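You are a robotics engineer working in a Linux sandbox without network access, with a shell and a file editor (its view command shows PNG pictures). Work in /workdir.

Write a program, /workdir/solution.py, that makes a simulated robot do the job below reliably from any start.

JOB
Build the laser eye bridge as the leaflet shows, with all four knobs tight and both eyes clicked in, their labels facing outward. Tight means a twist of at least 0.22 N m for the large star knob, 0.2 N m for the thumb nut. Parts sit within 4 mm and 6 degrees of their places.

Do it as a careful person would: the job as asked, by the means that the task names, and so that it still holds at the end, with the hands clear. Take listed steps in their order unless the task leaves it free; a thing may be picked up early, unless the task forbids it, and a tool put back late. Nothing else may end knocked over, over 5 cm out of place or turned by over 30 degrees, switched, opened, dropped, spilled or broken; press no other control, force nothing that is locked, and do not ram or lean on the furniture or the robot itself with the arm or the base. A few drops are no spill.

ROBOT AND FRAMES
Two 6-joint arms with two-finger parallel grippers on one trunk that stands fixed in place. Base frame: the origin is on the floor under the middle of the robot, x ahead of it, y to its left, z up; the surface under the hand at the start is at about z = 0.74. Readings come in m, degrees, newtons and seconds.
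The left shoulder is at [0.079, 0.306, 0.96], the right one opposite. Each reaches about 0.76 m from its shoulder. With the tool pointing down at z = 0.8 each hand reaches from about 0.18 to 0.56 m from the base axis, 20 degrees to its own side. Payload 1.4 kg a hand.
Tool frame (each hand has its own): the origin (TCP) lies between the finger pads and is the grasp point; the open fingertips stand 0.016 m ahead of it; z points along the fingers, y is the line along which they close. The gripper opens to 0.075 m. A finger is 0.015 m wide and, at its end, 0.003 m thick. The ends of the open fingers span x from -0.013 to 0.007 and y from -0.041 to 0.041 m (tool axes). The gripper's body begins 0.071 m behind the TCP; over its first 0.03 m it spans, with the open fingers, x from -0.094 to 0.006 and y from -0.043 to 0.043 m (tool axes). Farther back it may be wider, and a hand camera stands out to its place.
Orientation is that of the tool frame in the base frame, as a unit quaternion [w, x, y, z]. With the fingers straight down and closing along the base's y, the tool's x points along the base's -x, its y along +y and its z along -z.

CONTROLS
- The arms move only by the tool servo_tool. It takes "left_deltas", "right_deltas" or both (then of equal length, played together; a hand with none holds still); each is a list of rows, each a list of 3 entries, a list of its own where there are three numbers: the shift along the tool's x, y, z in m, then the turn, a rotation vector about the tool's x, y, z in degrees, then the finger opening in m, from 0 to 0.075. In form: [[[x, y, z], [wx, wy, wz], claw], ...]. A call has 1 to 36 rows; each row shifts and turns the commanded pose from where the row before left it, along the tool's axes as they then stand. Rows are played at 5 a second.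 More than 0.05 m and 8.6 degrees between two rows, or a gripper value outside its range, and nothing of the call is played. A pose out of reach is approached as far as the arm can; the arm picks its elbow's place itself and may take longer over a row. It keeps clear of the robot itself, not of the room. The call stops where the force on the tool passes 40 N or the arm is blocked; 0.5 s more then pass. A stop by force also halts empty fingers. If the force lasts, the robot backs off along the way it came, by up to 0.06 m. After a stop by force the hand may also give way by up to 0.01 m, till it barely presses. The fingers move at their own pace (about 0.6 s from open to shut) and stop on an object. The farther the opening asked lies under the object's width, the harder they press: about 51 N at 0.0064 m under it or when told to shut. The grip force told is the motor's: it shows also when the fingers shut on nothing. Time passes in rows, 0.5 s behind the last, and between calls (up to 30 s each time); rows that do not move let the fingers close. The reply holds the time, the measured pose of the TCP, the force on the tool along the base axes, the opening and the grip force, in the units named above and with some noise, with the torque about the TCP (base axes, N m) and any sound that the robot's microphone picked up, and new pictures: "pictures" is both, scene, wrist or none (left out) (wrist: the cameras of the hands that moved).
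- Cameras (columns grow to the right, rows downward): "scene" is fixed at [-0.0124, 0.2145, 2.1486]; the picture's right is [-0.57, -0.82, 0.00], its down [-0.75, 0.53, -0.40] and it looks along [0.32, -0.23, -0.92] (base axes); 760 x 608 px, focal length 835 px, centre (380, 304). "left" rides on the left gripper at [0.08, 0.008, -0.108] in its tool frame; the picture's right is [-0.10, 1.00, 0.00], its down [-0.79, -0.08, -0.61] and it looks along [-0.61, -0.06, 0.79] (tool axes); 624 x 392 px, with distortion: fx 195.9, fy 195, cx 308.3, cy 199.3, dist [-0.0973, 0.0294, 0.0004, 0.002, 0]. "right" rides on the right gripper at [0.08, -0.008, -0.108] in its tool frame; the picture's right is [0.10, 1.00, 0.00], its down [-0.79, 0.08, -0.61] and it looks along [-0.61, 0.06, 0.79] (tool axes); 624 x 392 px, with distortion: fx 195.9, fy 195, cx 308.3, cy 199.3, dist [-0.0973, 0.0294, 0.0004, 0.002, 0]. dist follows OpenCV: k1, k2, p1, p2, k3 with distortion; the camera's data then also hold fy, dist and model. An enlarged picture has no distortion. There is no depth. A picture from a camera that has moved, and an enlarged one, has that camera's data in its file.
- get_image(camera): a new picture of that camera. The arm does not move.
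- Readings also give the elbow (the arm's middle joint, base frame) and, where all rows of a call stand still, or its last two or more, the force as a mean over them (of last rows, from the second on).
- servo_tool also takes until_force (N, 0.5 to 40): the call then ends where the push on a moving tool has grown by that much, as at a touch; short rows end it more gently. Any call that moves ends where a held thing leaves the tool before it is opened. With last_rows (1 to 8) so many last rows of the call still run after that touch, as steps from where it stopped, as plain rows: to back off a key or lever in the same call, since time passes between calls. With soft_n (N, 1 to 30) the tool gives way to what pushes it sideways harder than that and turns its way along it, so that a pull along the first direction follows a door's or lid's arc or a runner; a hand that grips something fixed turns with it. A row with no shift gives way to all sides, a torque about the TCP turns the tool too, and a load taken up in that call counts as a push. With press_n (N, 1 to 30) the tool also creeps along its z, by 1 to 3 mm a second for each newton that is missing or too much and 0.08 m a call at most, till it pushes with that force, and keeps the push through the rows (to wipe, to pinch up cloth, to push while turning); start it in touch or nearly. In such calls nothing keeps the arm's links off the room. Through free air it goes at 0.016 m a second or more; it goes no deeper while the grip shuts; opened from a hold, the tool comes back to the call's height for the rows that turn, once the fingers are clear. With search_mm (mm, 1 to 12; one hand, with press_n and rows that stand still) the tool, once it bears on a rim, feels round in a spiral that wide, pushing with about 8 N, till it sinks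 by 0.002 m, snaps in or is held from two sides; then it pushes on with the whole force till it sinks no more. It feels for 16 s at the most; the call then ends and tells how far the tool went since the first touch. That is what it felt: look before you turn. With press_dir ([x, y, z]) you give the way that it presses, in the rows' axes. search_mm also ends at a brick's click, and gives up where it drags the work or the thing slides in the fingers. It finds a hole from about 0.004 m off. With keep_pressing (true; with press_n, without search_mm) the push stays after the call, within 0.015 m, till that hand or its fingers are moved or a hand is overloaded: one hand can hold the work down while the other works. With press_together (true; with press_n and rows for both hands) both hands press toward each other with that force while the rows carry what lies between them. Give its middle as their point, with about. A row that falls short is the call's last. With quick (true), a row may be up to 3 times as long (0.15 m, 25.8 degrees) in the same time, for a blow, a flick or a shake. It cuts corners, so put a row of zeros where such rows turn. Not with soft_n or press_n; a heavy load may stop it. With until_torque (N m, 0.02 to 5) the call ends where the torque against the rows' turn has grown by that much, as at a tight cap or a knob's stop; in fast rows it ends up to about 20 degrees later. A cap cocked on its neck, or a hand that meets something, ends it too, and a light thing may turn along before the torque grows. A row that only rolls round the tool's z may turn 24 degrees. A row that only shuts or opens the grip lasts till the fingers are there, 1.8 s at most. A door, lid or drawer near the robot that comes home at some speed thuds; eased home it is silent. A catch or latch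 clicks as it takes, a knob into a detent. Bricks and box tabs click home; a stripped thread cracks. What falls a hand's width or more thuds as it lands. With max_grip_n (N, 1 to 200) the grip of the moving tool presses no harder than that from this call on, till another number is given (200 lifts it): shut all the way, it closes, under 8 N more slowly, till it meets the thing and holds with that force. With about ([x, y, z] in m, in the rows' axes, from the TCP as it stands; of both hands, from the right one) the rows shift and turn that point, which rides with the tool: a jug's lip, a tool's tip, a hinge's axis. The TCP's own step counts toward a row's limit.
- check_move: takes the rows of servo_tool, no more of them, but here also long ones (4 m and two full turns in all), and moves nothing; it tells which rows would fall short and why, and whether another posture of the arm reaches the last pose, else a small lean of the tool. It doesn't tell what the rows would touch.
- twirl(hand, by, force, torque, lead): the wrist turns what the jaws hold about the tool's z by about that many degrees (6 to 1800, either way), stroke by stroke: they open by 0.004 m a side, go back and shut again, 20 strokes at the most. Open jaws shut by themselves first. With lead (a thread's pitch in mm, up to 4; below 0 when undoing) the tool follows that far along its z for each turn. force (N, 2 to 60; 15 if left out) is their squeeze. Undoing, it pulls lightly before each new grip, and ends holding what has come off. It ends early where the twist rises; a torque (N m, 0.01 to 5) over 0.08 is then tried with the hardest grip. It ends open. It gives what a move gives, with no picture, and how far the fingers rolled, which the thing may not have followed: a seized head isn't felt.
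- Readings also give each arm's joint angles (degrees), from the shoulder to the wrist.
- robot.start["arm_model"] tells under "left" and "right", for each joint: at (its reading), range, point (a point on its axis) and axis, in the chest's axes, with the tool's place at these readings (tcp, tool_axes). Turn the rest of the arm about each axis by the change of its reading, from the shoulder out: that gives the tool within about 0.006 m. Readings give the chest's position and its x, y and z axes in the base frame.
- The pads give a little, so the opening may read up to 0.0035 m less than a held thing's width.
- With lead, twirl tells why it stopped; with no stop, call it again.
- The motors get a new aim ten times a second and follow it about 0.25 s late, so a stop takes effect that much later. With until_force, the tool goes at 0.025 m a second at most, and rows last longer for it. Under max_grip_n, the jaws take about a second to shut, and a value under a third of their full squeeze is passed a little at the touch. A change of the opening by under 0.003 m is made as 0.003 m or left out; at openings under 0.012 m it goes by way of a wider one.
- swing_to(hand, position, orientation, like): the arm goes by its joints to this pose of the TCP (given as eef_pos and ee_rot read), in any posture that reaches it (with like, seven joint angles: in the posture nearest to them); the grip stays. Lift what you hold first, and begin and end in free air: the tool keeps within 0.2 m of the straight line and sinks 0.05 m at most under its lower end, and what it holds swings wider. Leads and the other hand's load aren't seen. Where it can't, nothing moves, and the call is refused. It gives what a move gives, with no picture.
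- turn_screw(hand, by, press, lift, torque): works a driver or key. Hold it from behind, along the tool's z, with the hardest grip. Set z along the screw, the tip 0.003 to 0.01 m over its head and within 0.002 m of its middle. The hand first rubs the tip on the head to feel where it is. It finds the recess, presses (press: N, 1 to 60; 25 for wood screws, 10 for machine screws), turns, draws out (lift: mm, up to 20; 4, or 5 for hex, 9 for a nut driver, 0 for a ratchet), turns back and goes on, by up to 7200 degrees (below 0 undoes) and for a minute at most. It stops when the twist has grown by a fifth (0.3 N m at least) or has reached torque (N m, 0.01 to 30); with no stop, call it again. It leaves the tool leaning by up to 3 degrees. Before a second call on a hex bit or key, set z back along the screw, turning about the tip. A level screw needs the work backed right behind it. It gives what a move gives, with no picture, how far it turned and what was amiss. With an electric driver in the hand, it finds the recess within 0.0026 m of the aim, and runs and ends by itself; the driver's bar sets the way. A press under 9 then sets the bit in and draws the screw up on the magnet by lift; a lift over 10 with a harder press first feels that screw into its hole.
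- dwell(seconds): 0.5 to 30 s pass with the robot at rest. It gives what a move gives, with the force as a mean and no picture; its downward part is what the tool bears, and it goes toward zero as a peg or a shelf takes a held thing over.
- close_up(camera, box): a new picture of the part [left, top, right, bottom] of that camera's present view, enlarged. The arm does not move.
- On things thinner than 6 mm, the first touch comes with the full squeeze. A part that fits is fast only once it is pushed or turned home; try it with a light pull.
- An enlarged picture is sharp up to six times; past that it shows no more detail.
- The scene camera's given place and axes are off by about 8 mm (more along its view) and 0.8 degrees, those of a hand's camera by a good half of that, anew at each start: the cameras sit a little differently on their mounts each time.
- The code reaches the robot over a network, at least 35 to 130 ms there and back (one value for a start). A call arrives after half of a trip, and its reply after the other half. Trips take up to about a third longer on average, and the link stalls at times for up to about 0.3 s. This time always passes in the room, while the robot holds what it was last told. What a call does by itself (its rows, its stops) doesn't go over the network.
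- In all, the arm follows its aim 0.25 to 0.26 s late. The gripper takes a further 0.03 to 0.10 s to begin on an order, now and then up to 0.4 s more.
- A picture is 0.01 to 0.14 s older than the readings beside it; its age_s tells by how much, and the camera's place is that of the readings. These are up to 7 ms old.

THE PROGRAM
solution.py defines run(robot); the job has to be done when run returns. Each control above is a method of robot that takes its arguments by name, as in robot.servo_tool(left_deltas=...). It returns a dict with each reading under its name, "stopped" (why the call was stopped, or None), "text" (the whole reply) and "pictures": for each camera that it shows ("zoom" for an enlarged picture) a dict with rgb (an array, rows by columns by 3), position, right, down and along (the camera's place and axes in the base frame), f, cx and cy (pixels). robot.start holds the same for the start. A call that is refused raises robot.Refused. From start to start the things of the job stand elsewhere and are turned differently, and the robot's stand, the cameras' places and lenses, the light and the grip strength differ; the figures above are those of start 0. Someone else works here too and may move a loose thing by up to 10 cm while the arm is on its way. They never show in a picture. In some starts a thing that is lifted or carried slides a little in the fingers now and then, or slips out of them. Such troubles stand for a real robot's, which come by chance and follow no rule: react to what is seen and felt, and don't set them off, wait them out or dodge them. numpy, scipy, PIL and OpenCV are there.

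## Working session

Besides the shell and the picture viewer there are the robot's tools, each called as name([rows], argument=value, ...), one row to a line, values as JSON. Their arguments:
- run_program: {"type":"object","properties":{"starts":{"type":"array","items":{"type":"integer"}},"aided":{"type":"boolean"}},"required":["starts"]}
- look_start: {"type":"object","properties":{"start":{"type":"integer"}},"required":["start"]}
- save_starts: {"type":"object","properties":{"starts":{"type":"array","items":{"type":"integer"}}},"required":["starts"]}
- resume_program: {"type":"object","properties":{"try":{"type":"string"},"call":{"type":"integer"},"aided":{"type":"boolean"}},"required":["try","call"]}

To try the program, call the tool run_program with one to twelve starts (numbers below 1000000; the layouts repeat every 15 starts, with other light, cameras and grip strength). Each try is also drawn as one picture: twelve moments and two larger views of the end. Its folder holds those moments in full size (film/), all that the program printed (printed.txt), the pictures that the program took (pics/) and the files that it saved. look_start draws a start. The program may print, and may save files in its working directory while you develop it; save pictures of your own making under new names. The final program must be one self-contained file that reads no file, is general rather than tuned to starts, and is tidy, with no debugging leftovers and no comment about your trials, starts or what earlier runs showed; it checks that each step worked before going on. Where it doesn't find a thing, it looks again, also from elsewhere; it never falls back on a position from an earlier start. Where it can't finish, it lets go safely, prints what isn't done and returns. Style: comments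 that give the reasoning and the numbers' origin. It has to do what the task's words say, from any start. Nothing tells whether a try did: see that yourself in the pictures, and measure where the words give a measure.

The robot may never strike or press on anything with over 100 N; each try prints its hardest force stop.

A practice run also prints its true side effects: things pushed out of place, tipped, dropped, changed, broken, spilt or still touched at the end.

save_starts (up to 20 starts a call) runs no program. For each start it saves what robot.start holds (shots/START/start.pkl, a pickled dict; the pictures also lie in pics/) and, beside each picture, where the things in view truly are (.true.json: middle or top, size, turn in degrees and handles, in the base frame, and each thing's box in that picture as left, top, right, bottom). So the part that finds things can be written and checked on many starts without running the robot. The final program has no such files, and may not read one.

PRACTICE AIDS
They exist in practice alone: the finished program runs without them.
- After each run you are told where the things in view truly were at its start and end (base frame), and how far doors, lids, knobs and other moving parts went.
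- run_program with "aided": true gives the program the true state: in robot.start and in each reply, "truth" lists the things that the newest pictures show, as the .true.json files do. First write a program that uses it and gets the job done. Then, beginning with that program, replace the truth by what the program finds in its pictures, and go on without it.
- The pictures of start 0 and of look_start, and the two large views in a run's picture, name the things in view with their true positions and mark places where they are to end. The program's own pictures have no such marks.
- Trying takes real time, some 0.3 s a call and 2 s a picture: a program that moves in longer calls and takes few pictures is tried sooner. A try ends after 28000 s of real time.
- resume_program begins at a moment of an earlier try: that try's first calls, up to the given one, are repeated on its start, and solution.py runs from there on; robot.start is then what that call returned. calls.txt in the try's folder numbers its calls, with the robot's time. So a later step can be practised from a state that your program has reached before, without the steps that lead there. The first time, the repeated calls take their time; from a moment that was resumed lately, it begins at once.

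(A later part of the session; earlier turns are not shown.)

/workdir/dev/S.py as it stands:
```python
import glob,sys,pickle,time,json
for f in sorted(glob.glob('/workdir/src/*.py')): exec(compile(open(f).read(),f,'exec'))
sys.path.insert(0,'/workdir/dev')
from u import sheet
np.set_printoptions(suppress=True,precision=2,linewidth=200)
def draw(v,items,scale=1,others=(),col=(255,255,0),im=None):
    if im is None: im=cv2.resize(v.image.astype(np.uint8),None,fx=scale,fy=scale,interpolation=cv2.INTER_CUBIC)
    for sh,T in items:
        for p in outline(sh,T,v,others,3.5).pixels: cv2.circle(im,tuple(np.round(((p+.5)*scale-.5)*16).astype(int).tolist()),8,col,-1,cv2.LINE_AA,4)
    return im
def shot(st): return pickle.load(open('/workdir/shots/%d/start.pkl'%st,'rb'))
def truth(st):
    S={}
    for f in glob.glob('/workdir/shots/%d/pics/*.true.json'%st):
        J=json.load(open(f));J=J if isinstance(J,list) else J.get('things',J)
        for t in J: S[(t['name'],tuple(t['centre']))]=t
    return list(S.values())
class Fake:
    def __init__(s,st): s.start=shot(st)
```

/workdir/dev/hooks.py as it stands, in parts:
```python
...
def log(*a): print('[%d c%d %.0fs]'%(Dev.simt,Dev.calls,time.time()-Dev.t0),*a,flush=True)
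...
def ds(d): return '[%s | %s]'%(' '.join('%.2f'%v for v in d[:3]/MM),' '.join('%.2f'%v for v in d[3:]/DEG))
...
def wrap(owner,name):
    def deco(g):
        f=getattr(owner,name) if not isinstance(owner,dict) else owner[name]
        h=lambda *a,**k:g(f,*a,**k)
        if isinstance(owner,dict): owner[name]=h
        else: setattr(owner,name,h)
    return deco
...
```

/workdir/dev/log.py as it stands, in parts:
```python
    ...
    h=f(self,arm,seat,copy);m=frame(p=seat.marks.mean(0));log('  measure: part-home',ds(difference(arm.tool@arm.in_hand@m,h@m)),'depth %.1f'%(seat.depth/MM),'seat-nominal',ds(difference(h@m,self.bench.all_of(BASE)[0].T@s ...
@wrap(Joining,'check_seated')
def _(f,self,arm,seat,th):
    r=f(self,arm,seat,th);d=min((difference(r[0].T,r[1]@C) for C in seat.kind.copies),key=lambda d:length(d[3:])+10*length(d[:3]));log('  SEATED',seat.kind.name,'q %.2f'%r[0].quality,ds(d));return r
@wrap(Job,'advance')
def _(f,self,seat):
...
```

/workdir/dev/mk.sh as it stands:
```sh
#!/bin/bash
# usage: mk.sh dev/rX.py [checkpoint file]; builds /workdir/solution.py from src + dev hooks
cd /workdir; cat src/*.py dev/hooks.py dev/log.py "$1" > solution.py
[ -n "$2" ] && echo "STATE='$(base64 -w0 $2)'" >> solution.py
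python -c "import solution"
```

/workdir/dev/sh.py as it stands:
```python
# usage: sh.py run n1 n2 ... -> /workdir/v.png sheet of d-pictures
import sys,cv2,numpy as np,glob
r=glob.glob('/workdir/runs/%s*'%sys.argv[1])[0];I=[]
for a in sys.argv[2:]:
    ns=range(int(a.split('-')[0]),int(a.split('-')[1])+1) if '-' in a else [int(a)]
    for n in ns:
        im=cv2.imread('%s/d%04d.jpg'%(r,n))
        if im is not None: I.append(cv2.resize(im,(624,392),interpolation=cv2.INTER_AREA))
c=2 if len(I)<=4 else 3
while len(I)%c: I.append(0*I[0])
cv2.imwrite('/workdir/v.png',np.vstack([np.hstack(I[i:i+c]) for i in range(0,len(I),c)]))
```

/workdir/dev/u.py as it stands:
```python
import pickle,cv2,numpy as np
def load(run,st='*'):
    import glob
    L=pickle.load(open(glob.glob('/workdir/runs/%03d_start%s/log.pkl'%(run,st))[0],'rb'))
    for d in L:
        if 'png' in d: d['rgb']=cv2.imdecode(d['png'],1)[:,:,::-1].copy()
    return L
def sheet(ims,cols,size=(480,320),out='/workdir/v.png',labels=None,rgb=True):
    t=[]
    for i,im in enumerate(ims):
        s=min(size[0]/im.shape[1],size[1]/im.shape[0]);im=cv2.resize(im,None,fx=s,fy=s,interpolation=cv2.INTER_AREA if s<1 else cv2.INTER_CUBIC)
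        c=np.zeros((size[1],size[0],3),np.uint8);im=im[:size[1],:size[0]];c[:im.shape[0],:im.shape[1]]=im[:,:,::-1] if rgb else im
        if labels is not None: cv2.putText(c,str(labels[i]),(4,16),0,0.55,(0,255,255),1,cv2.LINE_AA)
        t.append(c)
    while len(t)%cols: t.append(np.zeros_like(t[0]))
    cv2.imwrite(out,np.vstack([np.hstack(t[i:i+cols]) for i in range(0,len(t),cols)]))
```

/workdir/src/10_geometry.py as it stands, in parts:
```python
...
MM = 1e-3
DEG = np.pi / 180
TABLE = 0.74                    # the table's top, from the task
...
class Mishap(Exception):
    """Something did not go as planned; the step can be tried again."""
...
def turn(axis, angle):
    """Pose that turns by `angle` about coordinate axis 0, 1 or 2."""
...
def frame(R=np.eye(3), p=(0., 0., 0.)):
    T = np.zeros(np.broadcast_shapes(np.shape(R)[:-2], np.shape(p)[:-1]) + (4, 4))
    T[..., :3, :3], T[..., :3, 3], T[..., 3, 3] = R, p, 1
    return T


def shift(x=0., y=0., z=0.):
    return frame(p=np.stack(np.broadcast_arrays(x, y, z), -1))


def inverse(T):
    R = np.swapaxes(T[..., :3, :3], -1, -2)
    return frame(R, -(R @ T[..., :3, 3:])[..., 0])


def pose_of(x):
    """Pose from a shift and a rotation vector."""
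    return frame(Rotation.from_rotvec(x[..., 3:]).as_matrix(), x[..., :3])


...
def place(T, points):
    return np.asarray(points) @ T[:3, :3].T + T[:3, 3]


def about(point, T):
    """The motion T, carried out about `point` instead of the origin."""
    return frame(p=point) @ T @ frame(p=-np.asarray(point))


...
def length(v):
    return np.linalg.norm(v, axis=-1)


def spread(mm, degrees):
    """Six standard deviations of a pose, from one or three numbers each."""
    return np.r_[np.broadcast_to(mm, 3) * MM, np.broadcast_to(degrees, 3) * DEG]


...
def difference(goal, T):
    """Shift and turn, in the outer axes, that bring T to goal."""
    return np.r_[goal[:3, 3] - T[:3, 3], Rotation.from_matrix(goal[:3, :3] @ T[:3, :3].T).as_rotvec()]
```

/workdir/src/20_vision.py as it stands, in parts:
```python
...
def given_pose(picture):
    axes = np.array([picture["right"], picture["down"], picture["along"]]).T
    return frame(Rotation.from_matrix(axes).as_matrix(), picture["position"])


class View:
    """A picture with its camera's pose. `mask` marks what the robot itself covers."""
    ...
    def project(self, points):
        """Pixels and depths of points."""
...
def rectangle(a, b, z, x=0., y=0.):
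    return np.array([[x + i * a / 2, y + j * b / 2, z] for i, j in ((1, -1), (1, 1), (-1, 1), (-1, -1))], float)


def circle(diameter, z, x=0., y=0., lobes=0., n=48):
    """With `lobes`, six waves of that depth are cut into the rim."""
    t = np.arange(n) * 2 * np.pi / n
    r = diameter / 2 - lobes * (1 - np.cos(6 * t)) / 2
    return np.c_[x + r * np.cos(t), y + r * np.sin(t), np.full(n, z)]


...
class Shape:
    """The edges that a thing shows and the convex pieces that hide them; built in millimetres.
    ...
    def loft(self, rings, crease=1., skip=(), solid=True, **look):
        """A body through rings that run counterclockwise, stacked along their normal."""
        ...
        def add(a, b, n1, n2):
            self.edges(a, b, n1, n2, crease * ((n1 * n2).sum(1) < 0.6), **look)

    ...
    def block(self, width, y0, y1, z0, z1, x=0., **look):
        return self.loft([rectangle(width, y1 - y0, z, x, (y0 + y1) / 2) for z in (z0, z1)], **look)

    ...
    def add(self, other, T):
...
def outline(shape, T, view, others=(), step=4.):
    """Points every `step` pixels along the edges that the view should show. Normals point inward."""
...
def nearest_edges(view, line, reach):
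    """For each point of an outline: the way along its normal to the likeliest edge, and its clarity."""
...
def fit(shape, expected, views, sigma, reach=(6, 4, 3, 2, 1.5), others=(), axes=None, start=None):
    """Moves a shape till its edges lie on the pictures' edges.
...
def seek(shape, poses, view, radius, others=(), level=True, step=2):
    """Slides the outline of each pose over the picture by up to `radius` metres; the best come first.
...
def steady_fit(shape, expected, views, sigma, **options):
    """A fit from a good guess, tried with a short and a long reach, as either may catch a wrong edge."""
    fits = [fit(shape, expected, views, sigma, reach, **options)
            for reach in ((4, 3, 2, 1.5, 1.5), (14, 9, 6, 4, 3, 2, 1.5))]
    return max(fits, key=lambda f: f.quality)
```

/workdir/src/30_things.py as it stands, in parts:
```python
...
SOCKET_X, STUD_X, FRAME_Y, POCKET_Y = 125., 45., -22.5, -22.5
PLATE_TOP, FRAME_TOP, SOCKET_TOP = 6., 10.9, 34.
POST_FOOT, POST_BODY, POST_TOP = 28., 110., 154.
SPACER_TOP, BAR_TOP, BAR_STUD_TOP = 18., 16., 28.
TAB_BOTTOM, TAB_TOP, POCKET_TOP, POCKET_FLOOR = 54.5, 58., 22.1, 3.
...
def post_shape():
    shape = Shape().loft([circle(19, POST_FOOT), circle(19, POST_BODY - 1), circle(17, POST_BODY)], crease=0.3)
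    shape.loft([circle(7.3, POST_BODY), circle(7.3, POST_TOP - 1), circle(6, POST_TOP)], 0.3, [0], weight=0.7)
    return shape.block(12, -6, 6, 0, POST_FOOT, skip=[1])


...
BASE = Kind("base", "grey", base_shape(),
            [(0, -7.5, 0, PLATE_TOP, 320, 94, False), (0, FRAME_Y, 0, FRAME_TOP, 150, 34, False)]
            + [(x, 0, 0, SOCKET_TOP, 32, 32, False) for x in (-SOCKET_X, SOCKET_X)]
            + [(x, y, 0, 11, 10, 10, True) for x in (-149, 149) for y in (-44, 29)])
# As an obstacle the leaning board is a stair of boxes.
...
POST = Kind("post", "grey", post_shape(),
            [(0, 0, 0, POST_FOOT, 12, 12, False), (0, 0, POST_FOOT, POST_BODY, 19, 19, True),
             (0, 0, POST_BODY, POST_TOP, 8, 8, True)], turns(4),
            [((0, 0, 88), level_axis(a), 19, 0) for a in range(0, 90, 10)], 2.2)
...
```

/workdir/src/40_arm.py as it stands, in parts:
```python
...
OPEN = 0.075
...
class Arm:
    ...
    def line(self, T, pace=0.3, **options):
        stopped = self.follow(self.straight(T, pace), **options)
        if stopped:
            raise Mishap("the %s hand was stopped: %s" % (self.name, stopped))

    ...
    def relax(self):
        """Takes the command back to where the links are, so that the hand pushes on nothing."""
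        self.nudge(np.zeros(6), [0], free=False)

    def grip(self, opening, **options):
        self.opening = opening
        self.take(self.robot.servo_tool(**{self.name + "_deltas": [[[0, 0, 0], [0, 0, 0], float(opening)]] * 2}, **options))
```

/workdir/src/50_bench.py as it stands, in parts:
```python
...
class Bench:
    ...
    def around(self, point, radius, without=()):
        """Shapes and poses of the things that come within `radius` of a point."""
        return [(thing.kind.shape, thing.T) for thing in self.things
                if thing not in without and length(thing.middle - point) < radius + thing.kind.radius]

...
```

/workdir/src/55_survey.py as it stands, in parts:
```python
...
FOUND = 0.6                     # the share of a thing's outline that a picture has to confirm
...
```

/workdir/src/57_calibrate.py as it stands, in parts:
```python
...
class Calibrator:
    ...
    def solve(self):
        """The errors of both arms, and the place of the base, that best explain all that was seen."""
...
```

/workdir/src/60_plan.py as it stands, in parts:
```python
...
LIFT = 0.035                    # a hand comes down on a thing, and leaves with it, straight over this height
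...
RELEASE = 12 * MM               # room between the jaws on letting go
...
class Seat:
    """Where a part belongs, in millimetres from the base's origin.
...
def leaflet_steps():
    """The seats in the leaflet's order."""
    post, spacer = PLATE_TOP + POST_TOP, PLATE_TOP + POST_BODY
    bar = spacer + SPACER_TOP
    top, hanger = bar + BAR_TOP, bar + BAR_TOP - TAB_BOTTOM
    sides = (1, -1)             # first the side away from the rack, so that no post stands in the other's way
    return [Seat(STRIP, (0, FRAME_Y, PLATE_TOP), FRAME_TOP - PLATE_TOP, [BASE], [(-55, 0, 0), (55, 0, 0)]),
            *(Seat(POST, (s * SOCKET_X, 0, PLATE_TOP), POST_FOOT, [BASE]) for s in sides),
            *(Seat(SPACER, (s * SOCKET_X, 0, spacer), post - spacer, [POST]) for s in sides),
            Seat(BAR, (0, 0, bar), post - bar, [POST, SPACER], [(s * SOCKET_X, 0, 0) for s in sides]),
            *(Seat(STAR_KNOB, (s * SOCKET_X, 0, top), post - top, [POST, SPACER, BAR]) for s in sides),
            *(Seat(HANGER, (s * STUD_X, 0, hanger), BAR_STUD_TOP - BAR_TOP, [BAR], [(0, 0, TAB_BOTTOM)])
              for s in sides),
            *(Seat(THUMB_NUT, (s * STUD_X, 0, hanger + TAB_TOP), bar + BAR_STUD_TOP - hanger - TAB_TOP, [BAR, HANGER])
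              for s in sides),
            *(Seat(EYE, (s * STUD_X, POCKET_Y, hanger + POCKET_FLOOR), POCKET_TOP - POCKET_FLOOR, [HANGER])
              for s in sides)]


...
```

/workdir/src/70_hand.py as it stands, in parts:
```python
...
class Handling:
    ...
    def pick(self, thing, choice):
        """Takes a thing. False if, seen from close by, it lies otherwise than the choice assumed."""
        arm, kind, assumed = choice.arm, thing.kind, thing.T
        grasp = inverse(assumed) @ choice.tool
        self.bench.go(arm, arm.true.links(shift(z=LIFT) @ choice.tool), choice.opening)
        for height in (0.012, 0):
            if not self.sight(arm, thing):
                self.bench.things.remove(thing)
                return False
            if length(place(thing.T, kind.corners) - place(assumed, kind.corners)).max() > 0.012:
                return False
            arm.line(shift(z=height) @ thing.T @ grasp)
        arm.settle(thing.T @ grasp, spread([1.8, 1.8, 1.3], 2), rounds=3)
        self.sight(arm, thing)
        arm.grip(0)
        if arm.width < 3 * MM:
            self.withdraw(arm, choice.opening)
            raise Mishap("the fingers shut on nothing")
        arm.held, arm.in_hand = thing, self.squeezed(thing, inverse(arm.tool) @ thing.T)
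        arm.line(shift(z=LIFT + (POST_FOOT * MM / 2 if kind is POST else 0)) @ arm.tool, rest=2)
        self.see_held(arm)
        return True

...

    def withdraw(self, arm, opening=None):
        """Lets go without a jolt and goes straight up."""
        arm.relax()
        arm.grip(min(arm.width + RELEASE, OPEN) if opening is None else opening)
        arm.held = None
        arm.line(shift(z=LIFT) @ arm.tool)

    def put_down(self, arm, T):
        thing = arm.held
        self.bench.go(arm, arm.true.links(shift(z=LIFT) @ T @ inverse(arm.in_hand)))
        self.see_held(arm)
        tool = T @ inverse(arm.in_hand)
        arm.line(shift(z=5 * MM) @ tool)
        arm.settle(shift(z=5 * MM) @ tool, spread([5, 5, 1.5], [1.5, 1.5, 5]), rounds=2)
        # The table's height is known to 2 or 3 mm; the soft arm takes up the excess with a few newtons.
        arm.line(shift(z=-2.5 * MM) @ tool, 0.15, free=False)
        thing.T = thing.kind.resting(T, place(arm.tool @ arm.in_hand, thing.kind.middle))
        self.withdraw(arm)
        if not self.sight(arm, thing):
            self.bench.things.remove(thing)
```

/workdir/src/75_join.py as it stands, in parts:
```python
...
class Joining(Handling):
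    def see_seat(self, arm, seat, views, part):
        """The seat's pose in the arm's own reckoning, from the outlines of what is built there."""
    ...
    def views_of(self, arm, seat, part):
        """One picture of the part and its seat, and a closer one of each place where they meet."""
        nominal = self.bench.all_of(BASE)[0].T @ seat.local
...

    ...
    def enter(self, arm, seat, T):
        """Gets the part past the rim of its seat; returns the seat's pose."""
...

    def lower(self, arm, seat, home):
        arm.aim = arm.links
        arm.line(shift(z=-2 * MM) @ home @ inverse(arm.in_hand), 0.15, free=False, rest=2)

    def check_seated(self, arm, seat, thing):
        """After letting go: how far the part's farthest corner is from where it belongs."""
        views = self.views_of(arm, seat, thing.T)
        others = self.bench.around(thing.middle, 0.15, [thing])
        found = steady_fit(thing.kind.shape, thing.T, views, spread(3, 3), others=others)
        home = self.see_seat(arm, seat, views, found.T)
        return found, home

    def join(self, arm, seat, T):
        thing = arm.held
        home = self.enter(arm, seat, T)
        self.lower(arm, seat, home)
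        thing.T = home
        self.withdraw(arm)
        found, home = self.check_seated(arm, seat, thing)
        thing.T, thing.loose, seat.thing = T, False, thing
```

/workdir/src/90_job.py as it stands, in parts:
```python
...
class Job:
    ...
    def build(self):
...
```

View /workdir/v.png

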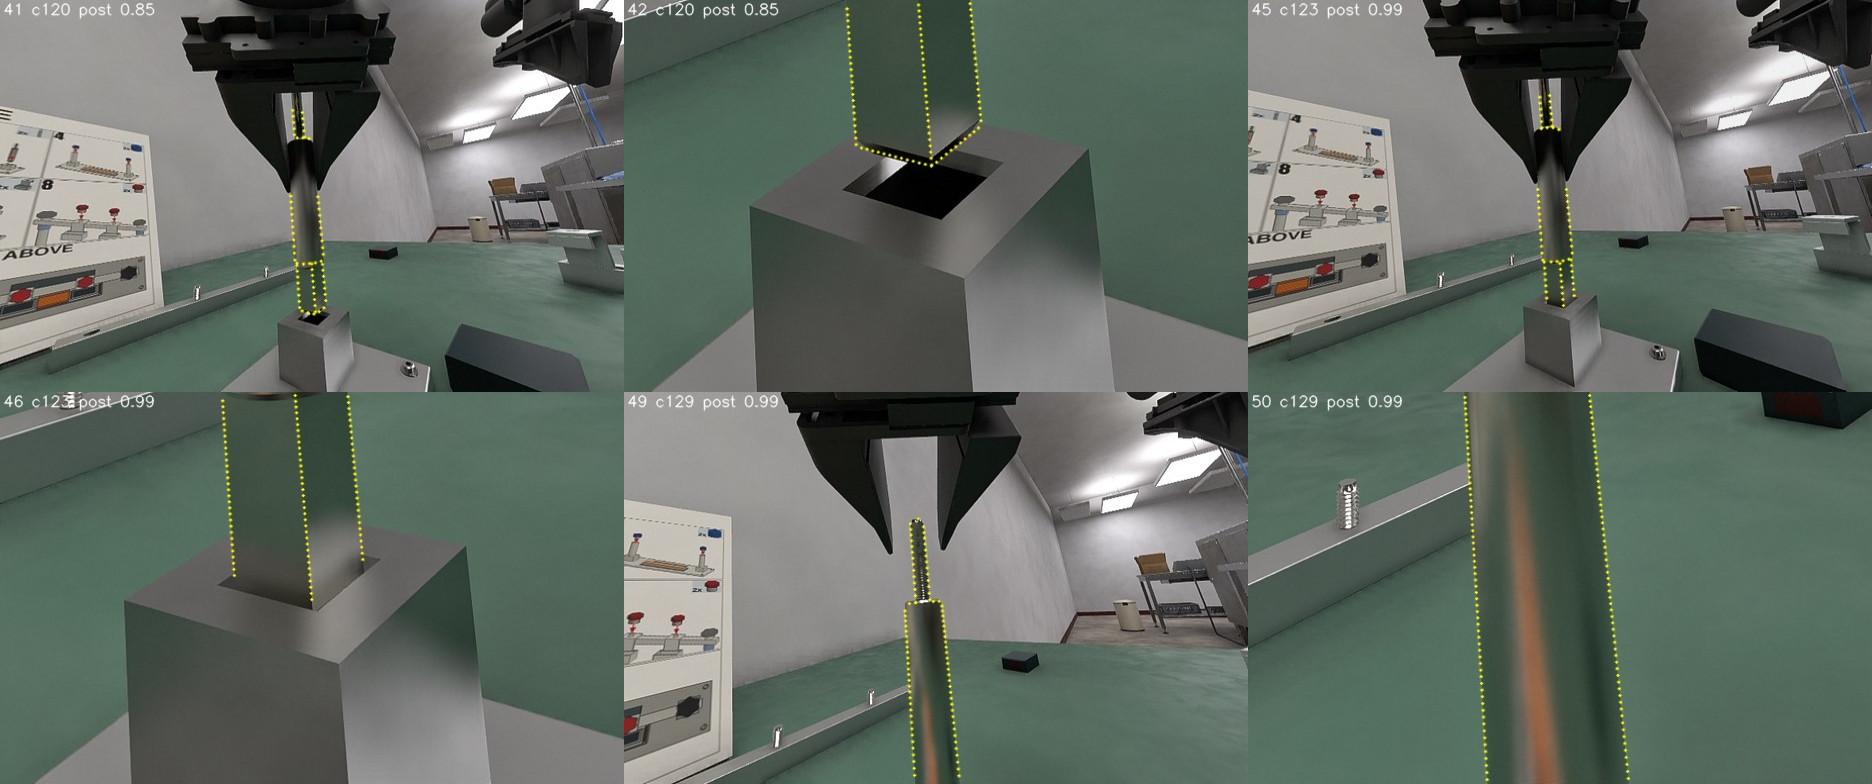

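```bash
cd /workdir && ls runs/016_start0/pics | tail -32; ls runs/016_start0/film; cat runs/016_start0/pics/$(ls runs/016_start0/pics | grep json | tail -1)
```

```text
122_zoom.json
122_zoom.png
127_zoom.json
127_zoom.png
129_zoom.json
129_zoom.png
131_zoom.json
131_zoom.png
134_zoom.json
134_zoom.png
137_zoom.json
137_zoom.png
138_zoom.json
138_zoom.png
140_zoom.json
140_zoom.png
141_zoom.json
141_zoom.png
143_zoom.json
143_zoom.png
144_zoom.json
144_zoom.png
146_zoom.json
146_zoom.png
147_zoom.json
147_zoom.png
153_zoom.json
153_zoom.png
154_zoom.json
154_zoom.png
00_129s.png
01_137s.png
02_137s.png
03_146s.png
04_155s.png
05_164s.png
06_164s.png
07_179s.png
08_191s.png
09_202s.png
10_202s.png
11_204s.png
{"position": [0.4291, -0.1329, 0.8745], "right": [0.798, 0.5975, 0.0791], "down": [-0.2655, 0.2305, 0.9362], "along": [0.5411, -0.768, 0.3426], "f": 724.3, "cx": 366.4, "cy": 807.0, "age_s": 0.05}
```

View /workdir/runs/016_start0/film.png

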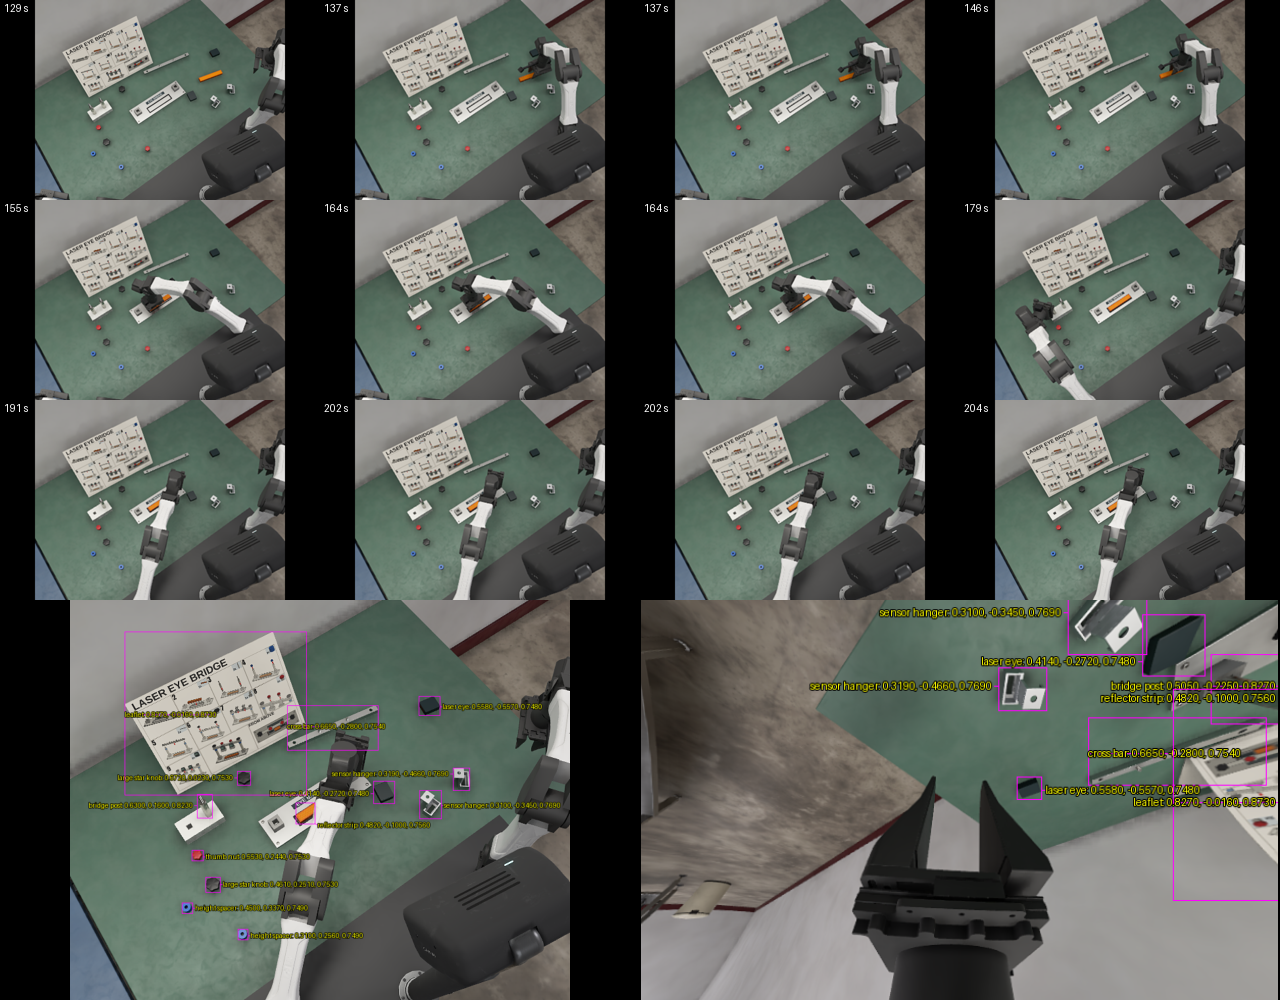

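```bash
cd /workdir && cat >> dev/S.py <<'EOF'
def pic(run,n):
    f=glob.glob('/workdir/runs/%s*/pics/%03d_*.png'%(run,n))[0];d=json.load(open(f[:-4]+'.json'));d['rgb']=cv2.imread(f)[:,:,::-1].copy()
    return View(d,'x',given_pose(d))
def bundle(build,par,free,obs,reach=(6,4,3,2,2,1.5,1.5)):
    "obs: [views,T,others,sigma]"
    for L in reach:
        sh=build(**par);shs=[build(**{**par,k:par[k]+.01}) for k in free];n=len(free);H=np.eye(n)*1.;g=np.zeros(n);R=[]
        for ob in obs:
            views,T,oth,sg=ob;T=ob[1]=fit(sh,T,views,sg,(L,L),oth).T;Js=[];rs=[];ws=[]
            for v in views:
                o=outline(sh,T,v,oth,3)
                if len(o.points)<5: continue
                off,q=nearest_edges(v,o,L);pr=lambda P,T=T:((v.project(place(T,P))[0]-o.pixels)*o.normals).sum(1)
                A,B=sh.table[:,:3],sh.table[:,3:6];t=np.clip(((o.points[:,None]-A)*(B-A)).sum(2)/((B-A)**2).sum(1),0,1)
                k=length(A+t[...,None]*(B-A)-o.points[:,None]).argmin(1);t=t[np.arange(len(k)),k][:,None]
                J=[pr(s.table[k,:3]*(1-t)+s.table[k,3:6]*t)/.01 for s in shs]+[pr(o.points,T@pose_of(1e-5*e))/1e-5 for e in np.eye(6)]
                Js.append(np.array(J).T);rs.append(off);ws.append(q*o.weight/(1+(off/(L/2.5))**2)**2);R.append(off[q>.3])
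            J=np.vstack(Js);r=np.concatenate(rs);w=np.concatenate(ws);A=J.T@(J*w[:,None]);b=J.T@(w*r)
            A[n:,n:]+=np.diag(sg**-2.);K=A[:n,n:]@np.linalg.inv(A[n:,n:]);H+=A[:n,:n]-K@A[n:,:n];g+=b[:n]-K@b[n:]
        d=np.linalg.solve(H,g)
        for k,a in zip(free,d): par[k]=round(float(par[k]+a),3)
    print('med %.3f'%np.median(np.abs(np.concatenate(R))),' '.join('%s=%.2f(%.2f)'%(k,par[k],s) for k,s in zip(free,np.sqrt(np.diag(np.linalg.inv(H)))*.4)))
def ps(T): return '(%s | %s)'%(' '.join('%.1f'%v for v in T[:3,3]/MM),' '.join('%.1f'%v for v in Rotation.from_matrix(T[:3,:3]).as_euler('ZYX')/DEG))
EOF
cat > dev/t13.py <<'EOF'
exec(open('/workdir/dev/S.py').read())
def post(f=2,c=1,w=12,d=19,body=110,top=154,s=7.3):
    shape = Shape().loft([circle(d, 28), circle(d, body - 1), circle(d-2, body)], crease=0.3)
    shape.loft([circle(s, body), circle(s, top - 1), circle(6, top)], 0.3, [0], weight=0.7)
    return shape.loft([rectangle(w-2*c,w-2*c,f),rectangle(w,w,f+c),rectangle(w,w,28)],skip=[2])
obs=[];I=[]
for ns,h in (((137,138),41),((143,144),32),((146,147),24)):
    V=[pic('016',n) for n in ns]
    B0=shift(.51,-.1,TABLE)@turn(2,-90*DEG)
    G=[about(np.array([.51,-.225,.77]),turn(2,a*DEG))@frame(p=f*V[0].T[:3,2])@B0 for a in range(-6,7,2) for f in (-.02,-.01,0,.01,.02)]
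    G=[g for g in G]
    best=max((steady_fit(BASE.shape,T,V[:1],spread(20,5)) for T in seek(BASE.shape,G,V[0],.03,level=False)[:12]),key=lambda f:f.quality)
    B=steady_fit(BASE.shape,best.T,V,spread(3,2));print(B.quality,ps(B.T))
    T=B.T@shift(.125,0,.006+(h-2)*MM)@(shift(-.0021,-.0117,0)@turn(0,0) if h==41 else np.eye(4))
    if h==41: continue
    ob=[V,T,[(BASE.shape,B.T)],spread(1,1)];obs.append((ob,B.T))
par=dict(f=2,c=1,w=12,d=19,body=110,top=154,s=7.3)
bundle(post,par,['f','c','w','body','top','s'],[o for o,_ in obs])
for o,B in obs:
    print(ps(inverse(B)@o[1]));I+=[draw(v,[(post(**par),o[1])],2,o[2])[::-1,::-1] for v in o[0]]
cv2.imwrite('v.png',np.vstack([np.hstack([I[0][:,400:850],I[1]]),np.hstack([I[2][:,400:850],I[3]])])[:,:,::-1])
EOF
python dev/t13.py
```

```text
0.935 (505.5 -115.7 754.2 | -89.9 -3.1 2.1)
0.8981206726013847 (506.3 -113.8 754.4 | -89.8 -3.2 2.1)
0.8625 (506.1 -113.1 754.0 | -89.8 -3.1 2.2)
med 0.082 f=0.63(0.11) c=1.71(0.07) w=12.17(0.02) body=112.37(0.19) top=155.48(0.39) s=7.79(0.09)
(127.3 1.9 35.5 | -0.3 0.4 -0.7)
(126.5 1.1 28.5 | -0.3 -0.1 -0.4)
```

View /workdir/v.png

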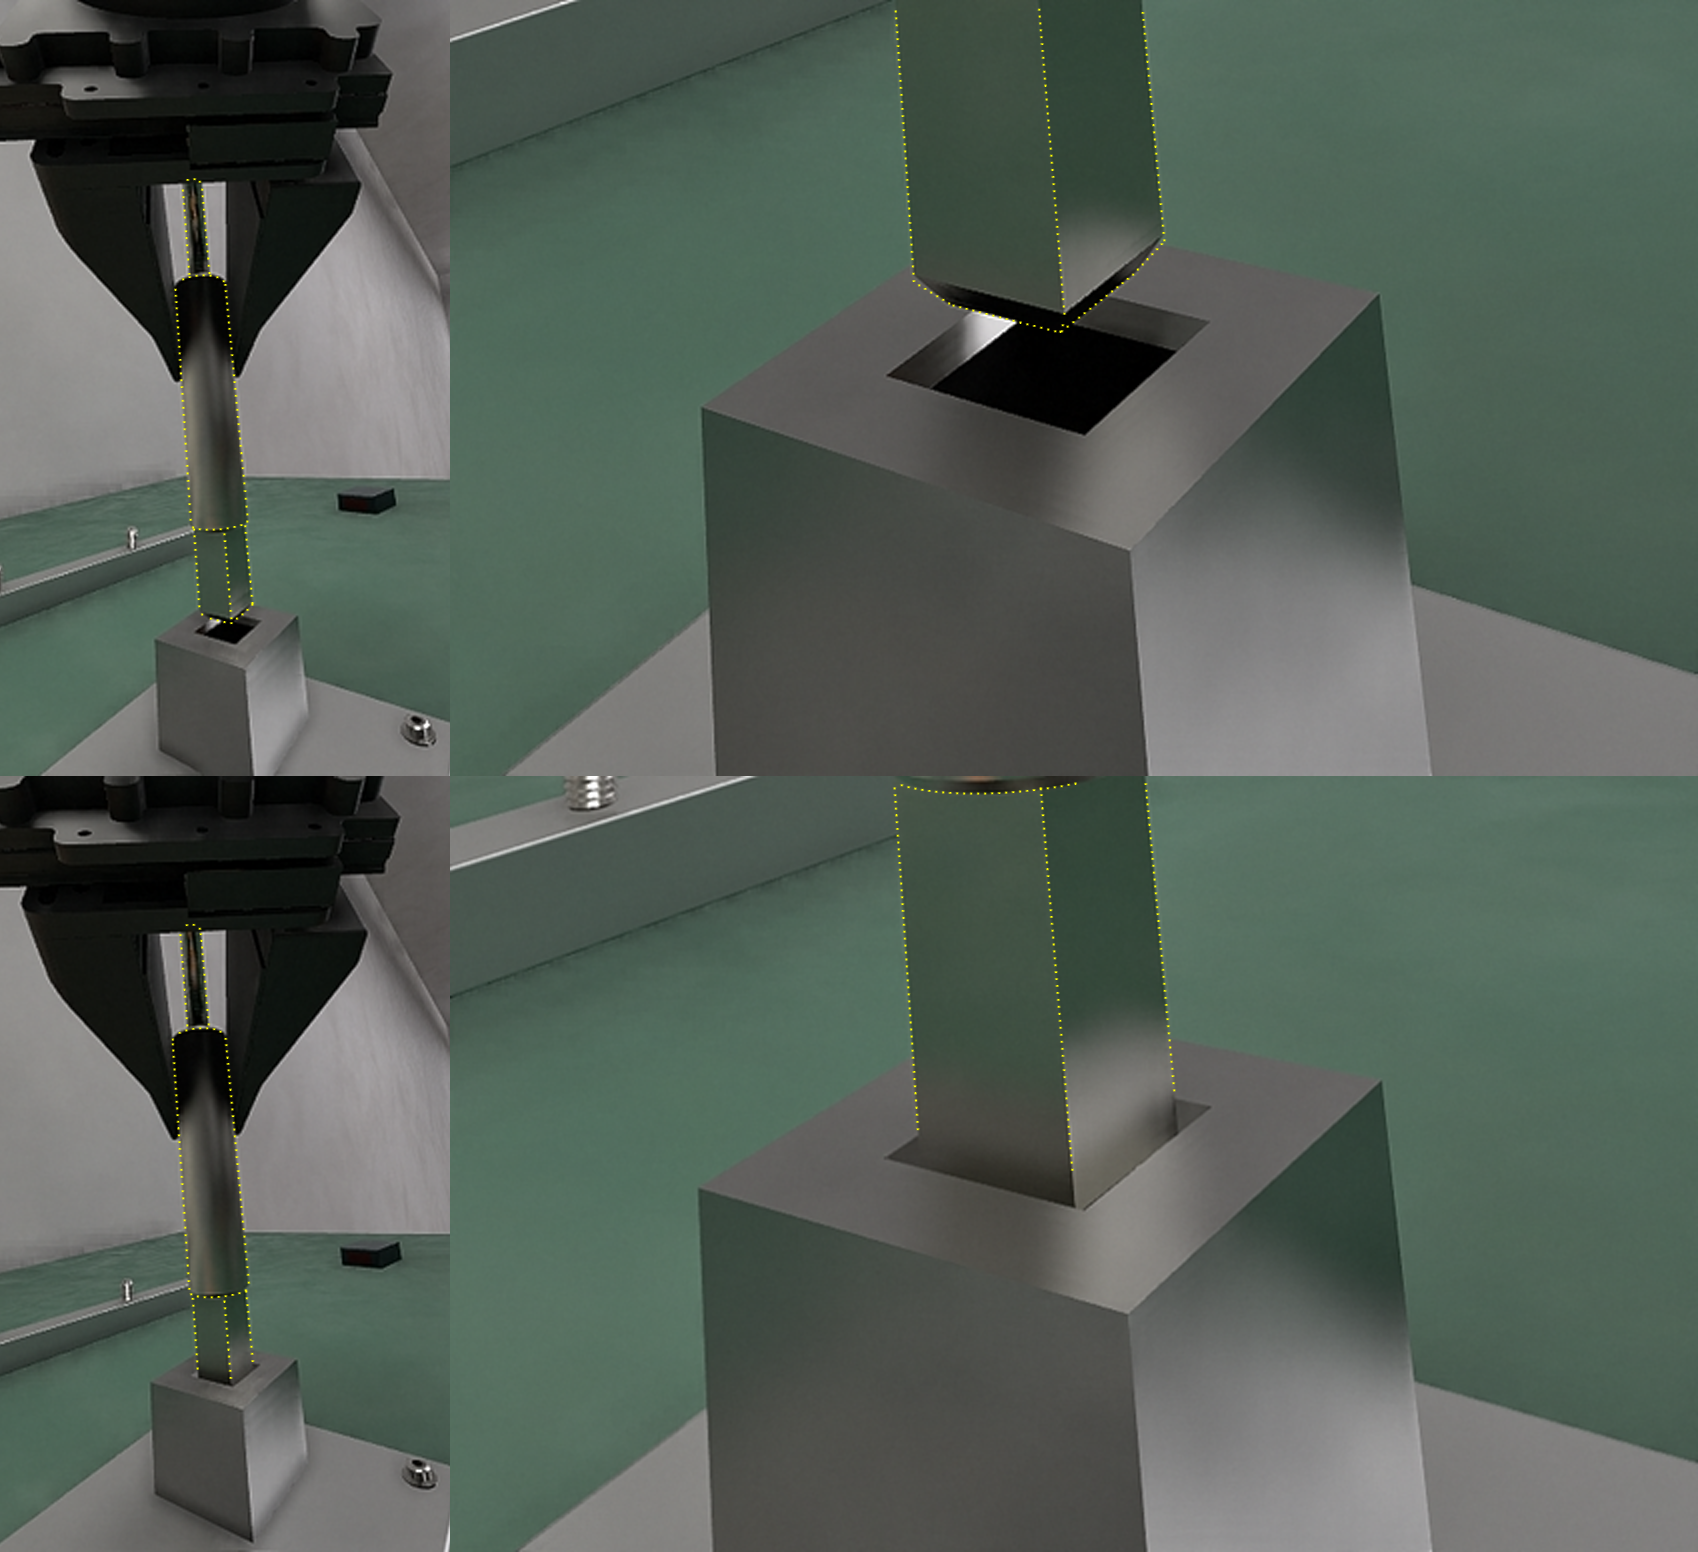

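```bash
cd /workdir && python - <<'EOF'
exec(open('/workdir/dev/S.py').read())
seen=set()
for st in range(15):
  for t in truth(st):
    if t['name'] not in seen: seen.add(t['name']);print({k:v for k,v in t.items() if k!='box'})
EOF
```

```text
{'name': 'cross bar', 'centre': [0.665, -0.28, 0.754], 'size': [0.29, 0.018, 0.029], 'yaw': -100.0, 'tilt': 0, 'foot_top_z': [0.74, 0.769]}
{'name': 'bridge post', 'centre': [0.63, 0.22, 0.823], 'size': [0.019, 0.019, 0.154], 'yaw': -90.0, 'tilt': 0, 'foot_top_z': [0.746, 0.9]}
{'name': 'height spacer', 'centre': [0.45, 0.337, 0.749], 'size': [0.023, 0.023, 0.018], 'yaw': -55.0, 'tilt': 0, 'foot_top_z': [0.74, 0.758]}
{'name': 'sensor hanger', 'centre': [0.31, -0.345, 0.769], 'size': [0.047, 0.049, 0.058], 'yaw': -74.0, 'tilt': 0, 'foot_top_z': [0.74, 0.798]}
{'name': 'reflector strip', 'centre': [0.45, -0.437, 0.748], 'size': [0.14, 0.024, 0.016], 'yaw': -104.0, 'tilt': 0, 'foot_top_z': [0.74, 0.756]}
{'name': 'large star knob', 'centre': [0.672, 0.023, 0.753], 'size': [0.034, 0.036, 0.027], 'yaw': 63.0, 'tilt': 0, 'foot_top_z': [0.74, 0.767]}
{'name': 'thumb nut', 'centre': [0.553, 0.244, 0.753], 'size': [0.024, 0.026, 0.027], 'yaw': -95.0, 'tilt': 0, 'foot_top_z': [0.74, 0.767]}
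{'name': 'laser eye', 'centre': [0.558, -0.557, 0.748], 'size': [0.04, 0.017, 0.05], 'yaw': -10.0, 'tilt': 90, 'foot_top_z': [0.74, 0.757]}
```

```bash
cd /workdir && python - <<'EOF'
s=open('src/30_things.py').read()
s=s.replace("PLATE_TOP, FRAME_TOP, SOCKET_TOP = 6., 10.9, 34.","PLATE_TOP, FRAME_TOP, SOCKET_FLOOR, SOCKET_TOP = 8., 12.9, 10., 36.")
s=s.replace("POST_FOOT, POST_BODY, POST_TOP = 28., 110., 154.","POST_FOOT, POST_BODY, POST_TOP = 27., 110., 154.")
s=s.replace("18., 16., 28.","18., 16., 28.5")
s=s.replace("""    shape = Shape().loft([circle(19, POST_FOOT), circle(19, POST_BODY - 1), circle(17, POST_BODY)], crease=0.3)
    shape.loft([circle(7.3, POST_BODY), circle(7.3, POST_TOP - 1), circle(6, POST_TOP)], 0.3, [0], weight=0.7)
    return shape.block(12, -6, 6, 0, POST_FOOT, skip=[1])""","""    shape = Shape().loft([circle(18.9, POST_FOOT), circle(18.9, POST_BODY - 1), circle(17, POST_BODY)], crease=0.3)
    shape.loft([circle(7.6, POST_BODY), circle(7.6, POST_TOP - 1), circle(6, POST_TOP)], 0.3, [0], weight=0.7)
    return shape.loft([rectangle(side, side, z) for side, z in ((8.8, 0), (12, 1.6), (12, POST_FOOT))], skip=[2])""")
s=s.replace("(x, y, 0, 11, 10, 10, True)","(x, y, 0, 13, 10, 10, True)")
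open('src/30_things.py','w').write(s)
s=open('src/60_plan.py').read()
s=s.replace("post, spacer = PLATE_TOP + POST_TOP, PLATE_TOP + POST_BODY","post, spacer = SOCKET_FLOOR + POST_TOP, SOCKET_FLOOR + POST_BODY")
s=s.replace("Seat(POST, (s * SOCKET_X, 0, PLATE_TOP), POST_FOOT, [BASE])","Seat(POST, (s * SOCKET_X, 0, SOCKET_FLOOR), SOCKET_TOP - SOCKET_FLOOR, [BASE])")
open('src/60_plan.py','w').write(s)
s=open('src/70_hand.py').read()
a=s.index('    def withdraw(');b=s.index('    def put_down(')
s=s[:a]+'''    def let_go(self, arm):
        """Opens without a jolt, and at first only a little, so that the thing settles between the pads."""
        arm.relax()
        width = arm.width
        arm.grip(min(width + 3.5 * MM, OPEN))
        arm.held = None
        arm.relax()
        arm.grip(min(width + RELEASE, OPEN))

    def rise(self, arm, height=LIFT):
        arm.aim = arm.links
        arm.line(shift(z=height) @ arm.tool)

'''+s[b:]
s=s.replace("""            self.withdraw(arm, choice.opening)
""","""            arm.grip(choice.opening)
            self.rise(arm)
""")
s=s.replace("""        arm.line(shift(z=LIFT + (POST_FOOT * MM / 2 if kind is POST else 0)) @ arm.tool, rest=2)
""","""        self.rise(arm, LIFT + (POST_FOOT * MM / 2 if kind is POST else 0))
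""")
s=s.replace("""        self.withdraw(arm)
""","""        self.let_go(arm)
        self.rise(arm)
""")
open('src/70_hand.py','w').write(s)
s=open('src/75_join.py').read()
a=s.index('    def lower(')
s=s[:a]+'''    def lower(self, arm, seat, home):
        """Takes the part the rest of the way. A post is held lightly, so that it can swivel and does not wedge."""
        if seat.kind is POST:
            arm.grip(arm.width - 0.5 * MM)
        arm.aim = arm.links
        arm.line(shift(z=-2 * MM) @ home @ inverse(arm.in_hand), 0.15, free=False, rest=2)

    def inspect(self, arm, seat, thing, home):
        """Measures a part that was let go; returns how far its farthest corner is from where it belongs."""
        views = self.views_of(arm, seat, thing.T)
        others = self.bench.around(thing.middle, 0.15, [thing])
        guesses = shift(z=np.linspace(0, seat.depth, 2 + int(seat.depth / 0.008))) @ home
        found = max((steady_fit(thing.kind.shape, T, views, spread(3, 3), others=others) for T in guesses),
                    key=lambda each: each.quality)
        if found.quality < FOUND:
            return np.inf
        thing.T = found.T
        home = self.see_seat(arm, seat, views, found.T) @ thing.kind.copies
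        corners = thing.kind.corners @ np.swapaxes(home[:, :3, :3], 1, 2) + home[:, None, :3, 3]
        return length(corners - place(found.T, thing.kind.corners)).max(1).min()

    def join(self, arm, seat, T):
        thing = arm.held
        home = self.enter(arm, seat, T)
        self.lower(arm, seat, home)
        thing.T = home
        self.let_go(arm)
        error = self.inspect(arm, seat, thing, home)
        self.rise(arm)
        if error > 3.5 * MM:
            raise Mishap("the %s does not sit in its place" % seat.kind.name)
        thing.T, thing.loose, seat.thing = T, False, thing
'''
open('src/75_join.py','w').write(s)
s=open('dev/log.py').read()
a=s.index("@wrap(Joining,'check_seated')");b=s.index("@wrap(Job,'advance')")
s=s[:a]+'''@wrap(Joining,'inspect')
def _(f,self,arm,seat,th,home):
    r=f(self,arm,seat,th,home);log('  SEATED',seat.kind.name,'%.1f'%(r/MM),ds(difference(th.T,home)));return r
'''+s[b:]
open('dev/log.py','w').write(s)
EOF
dev/mk.sh dev/r4.py
```

```text
(no output)
```

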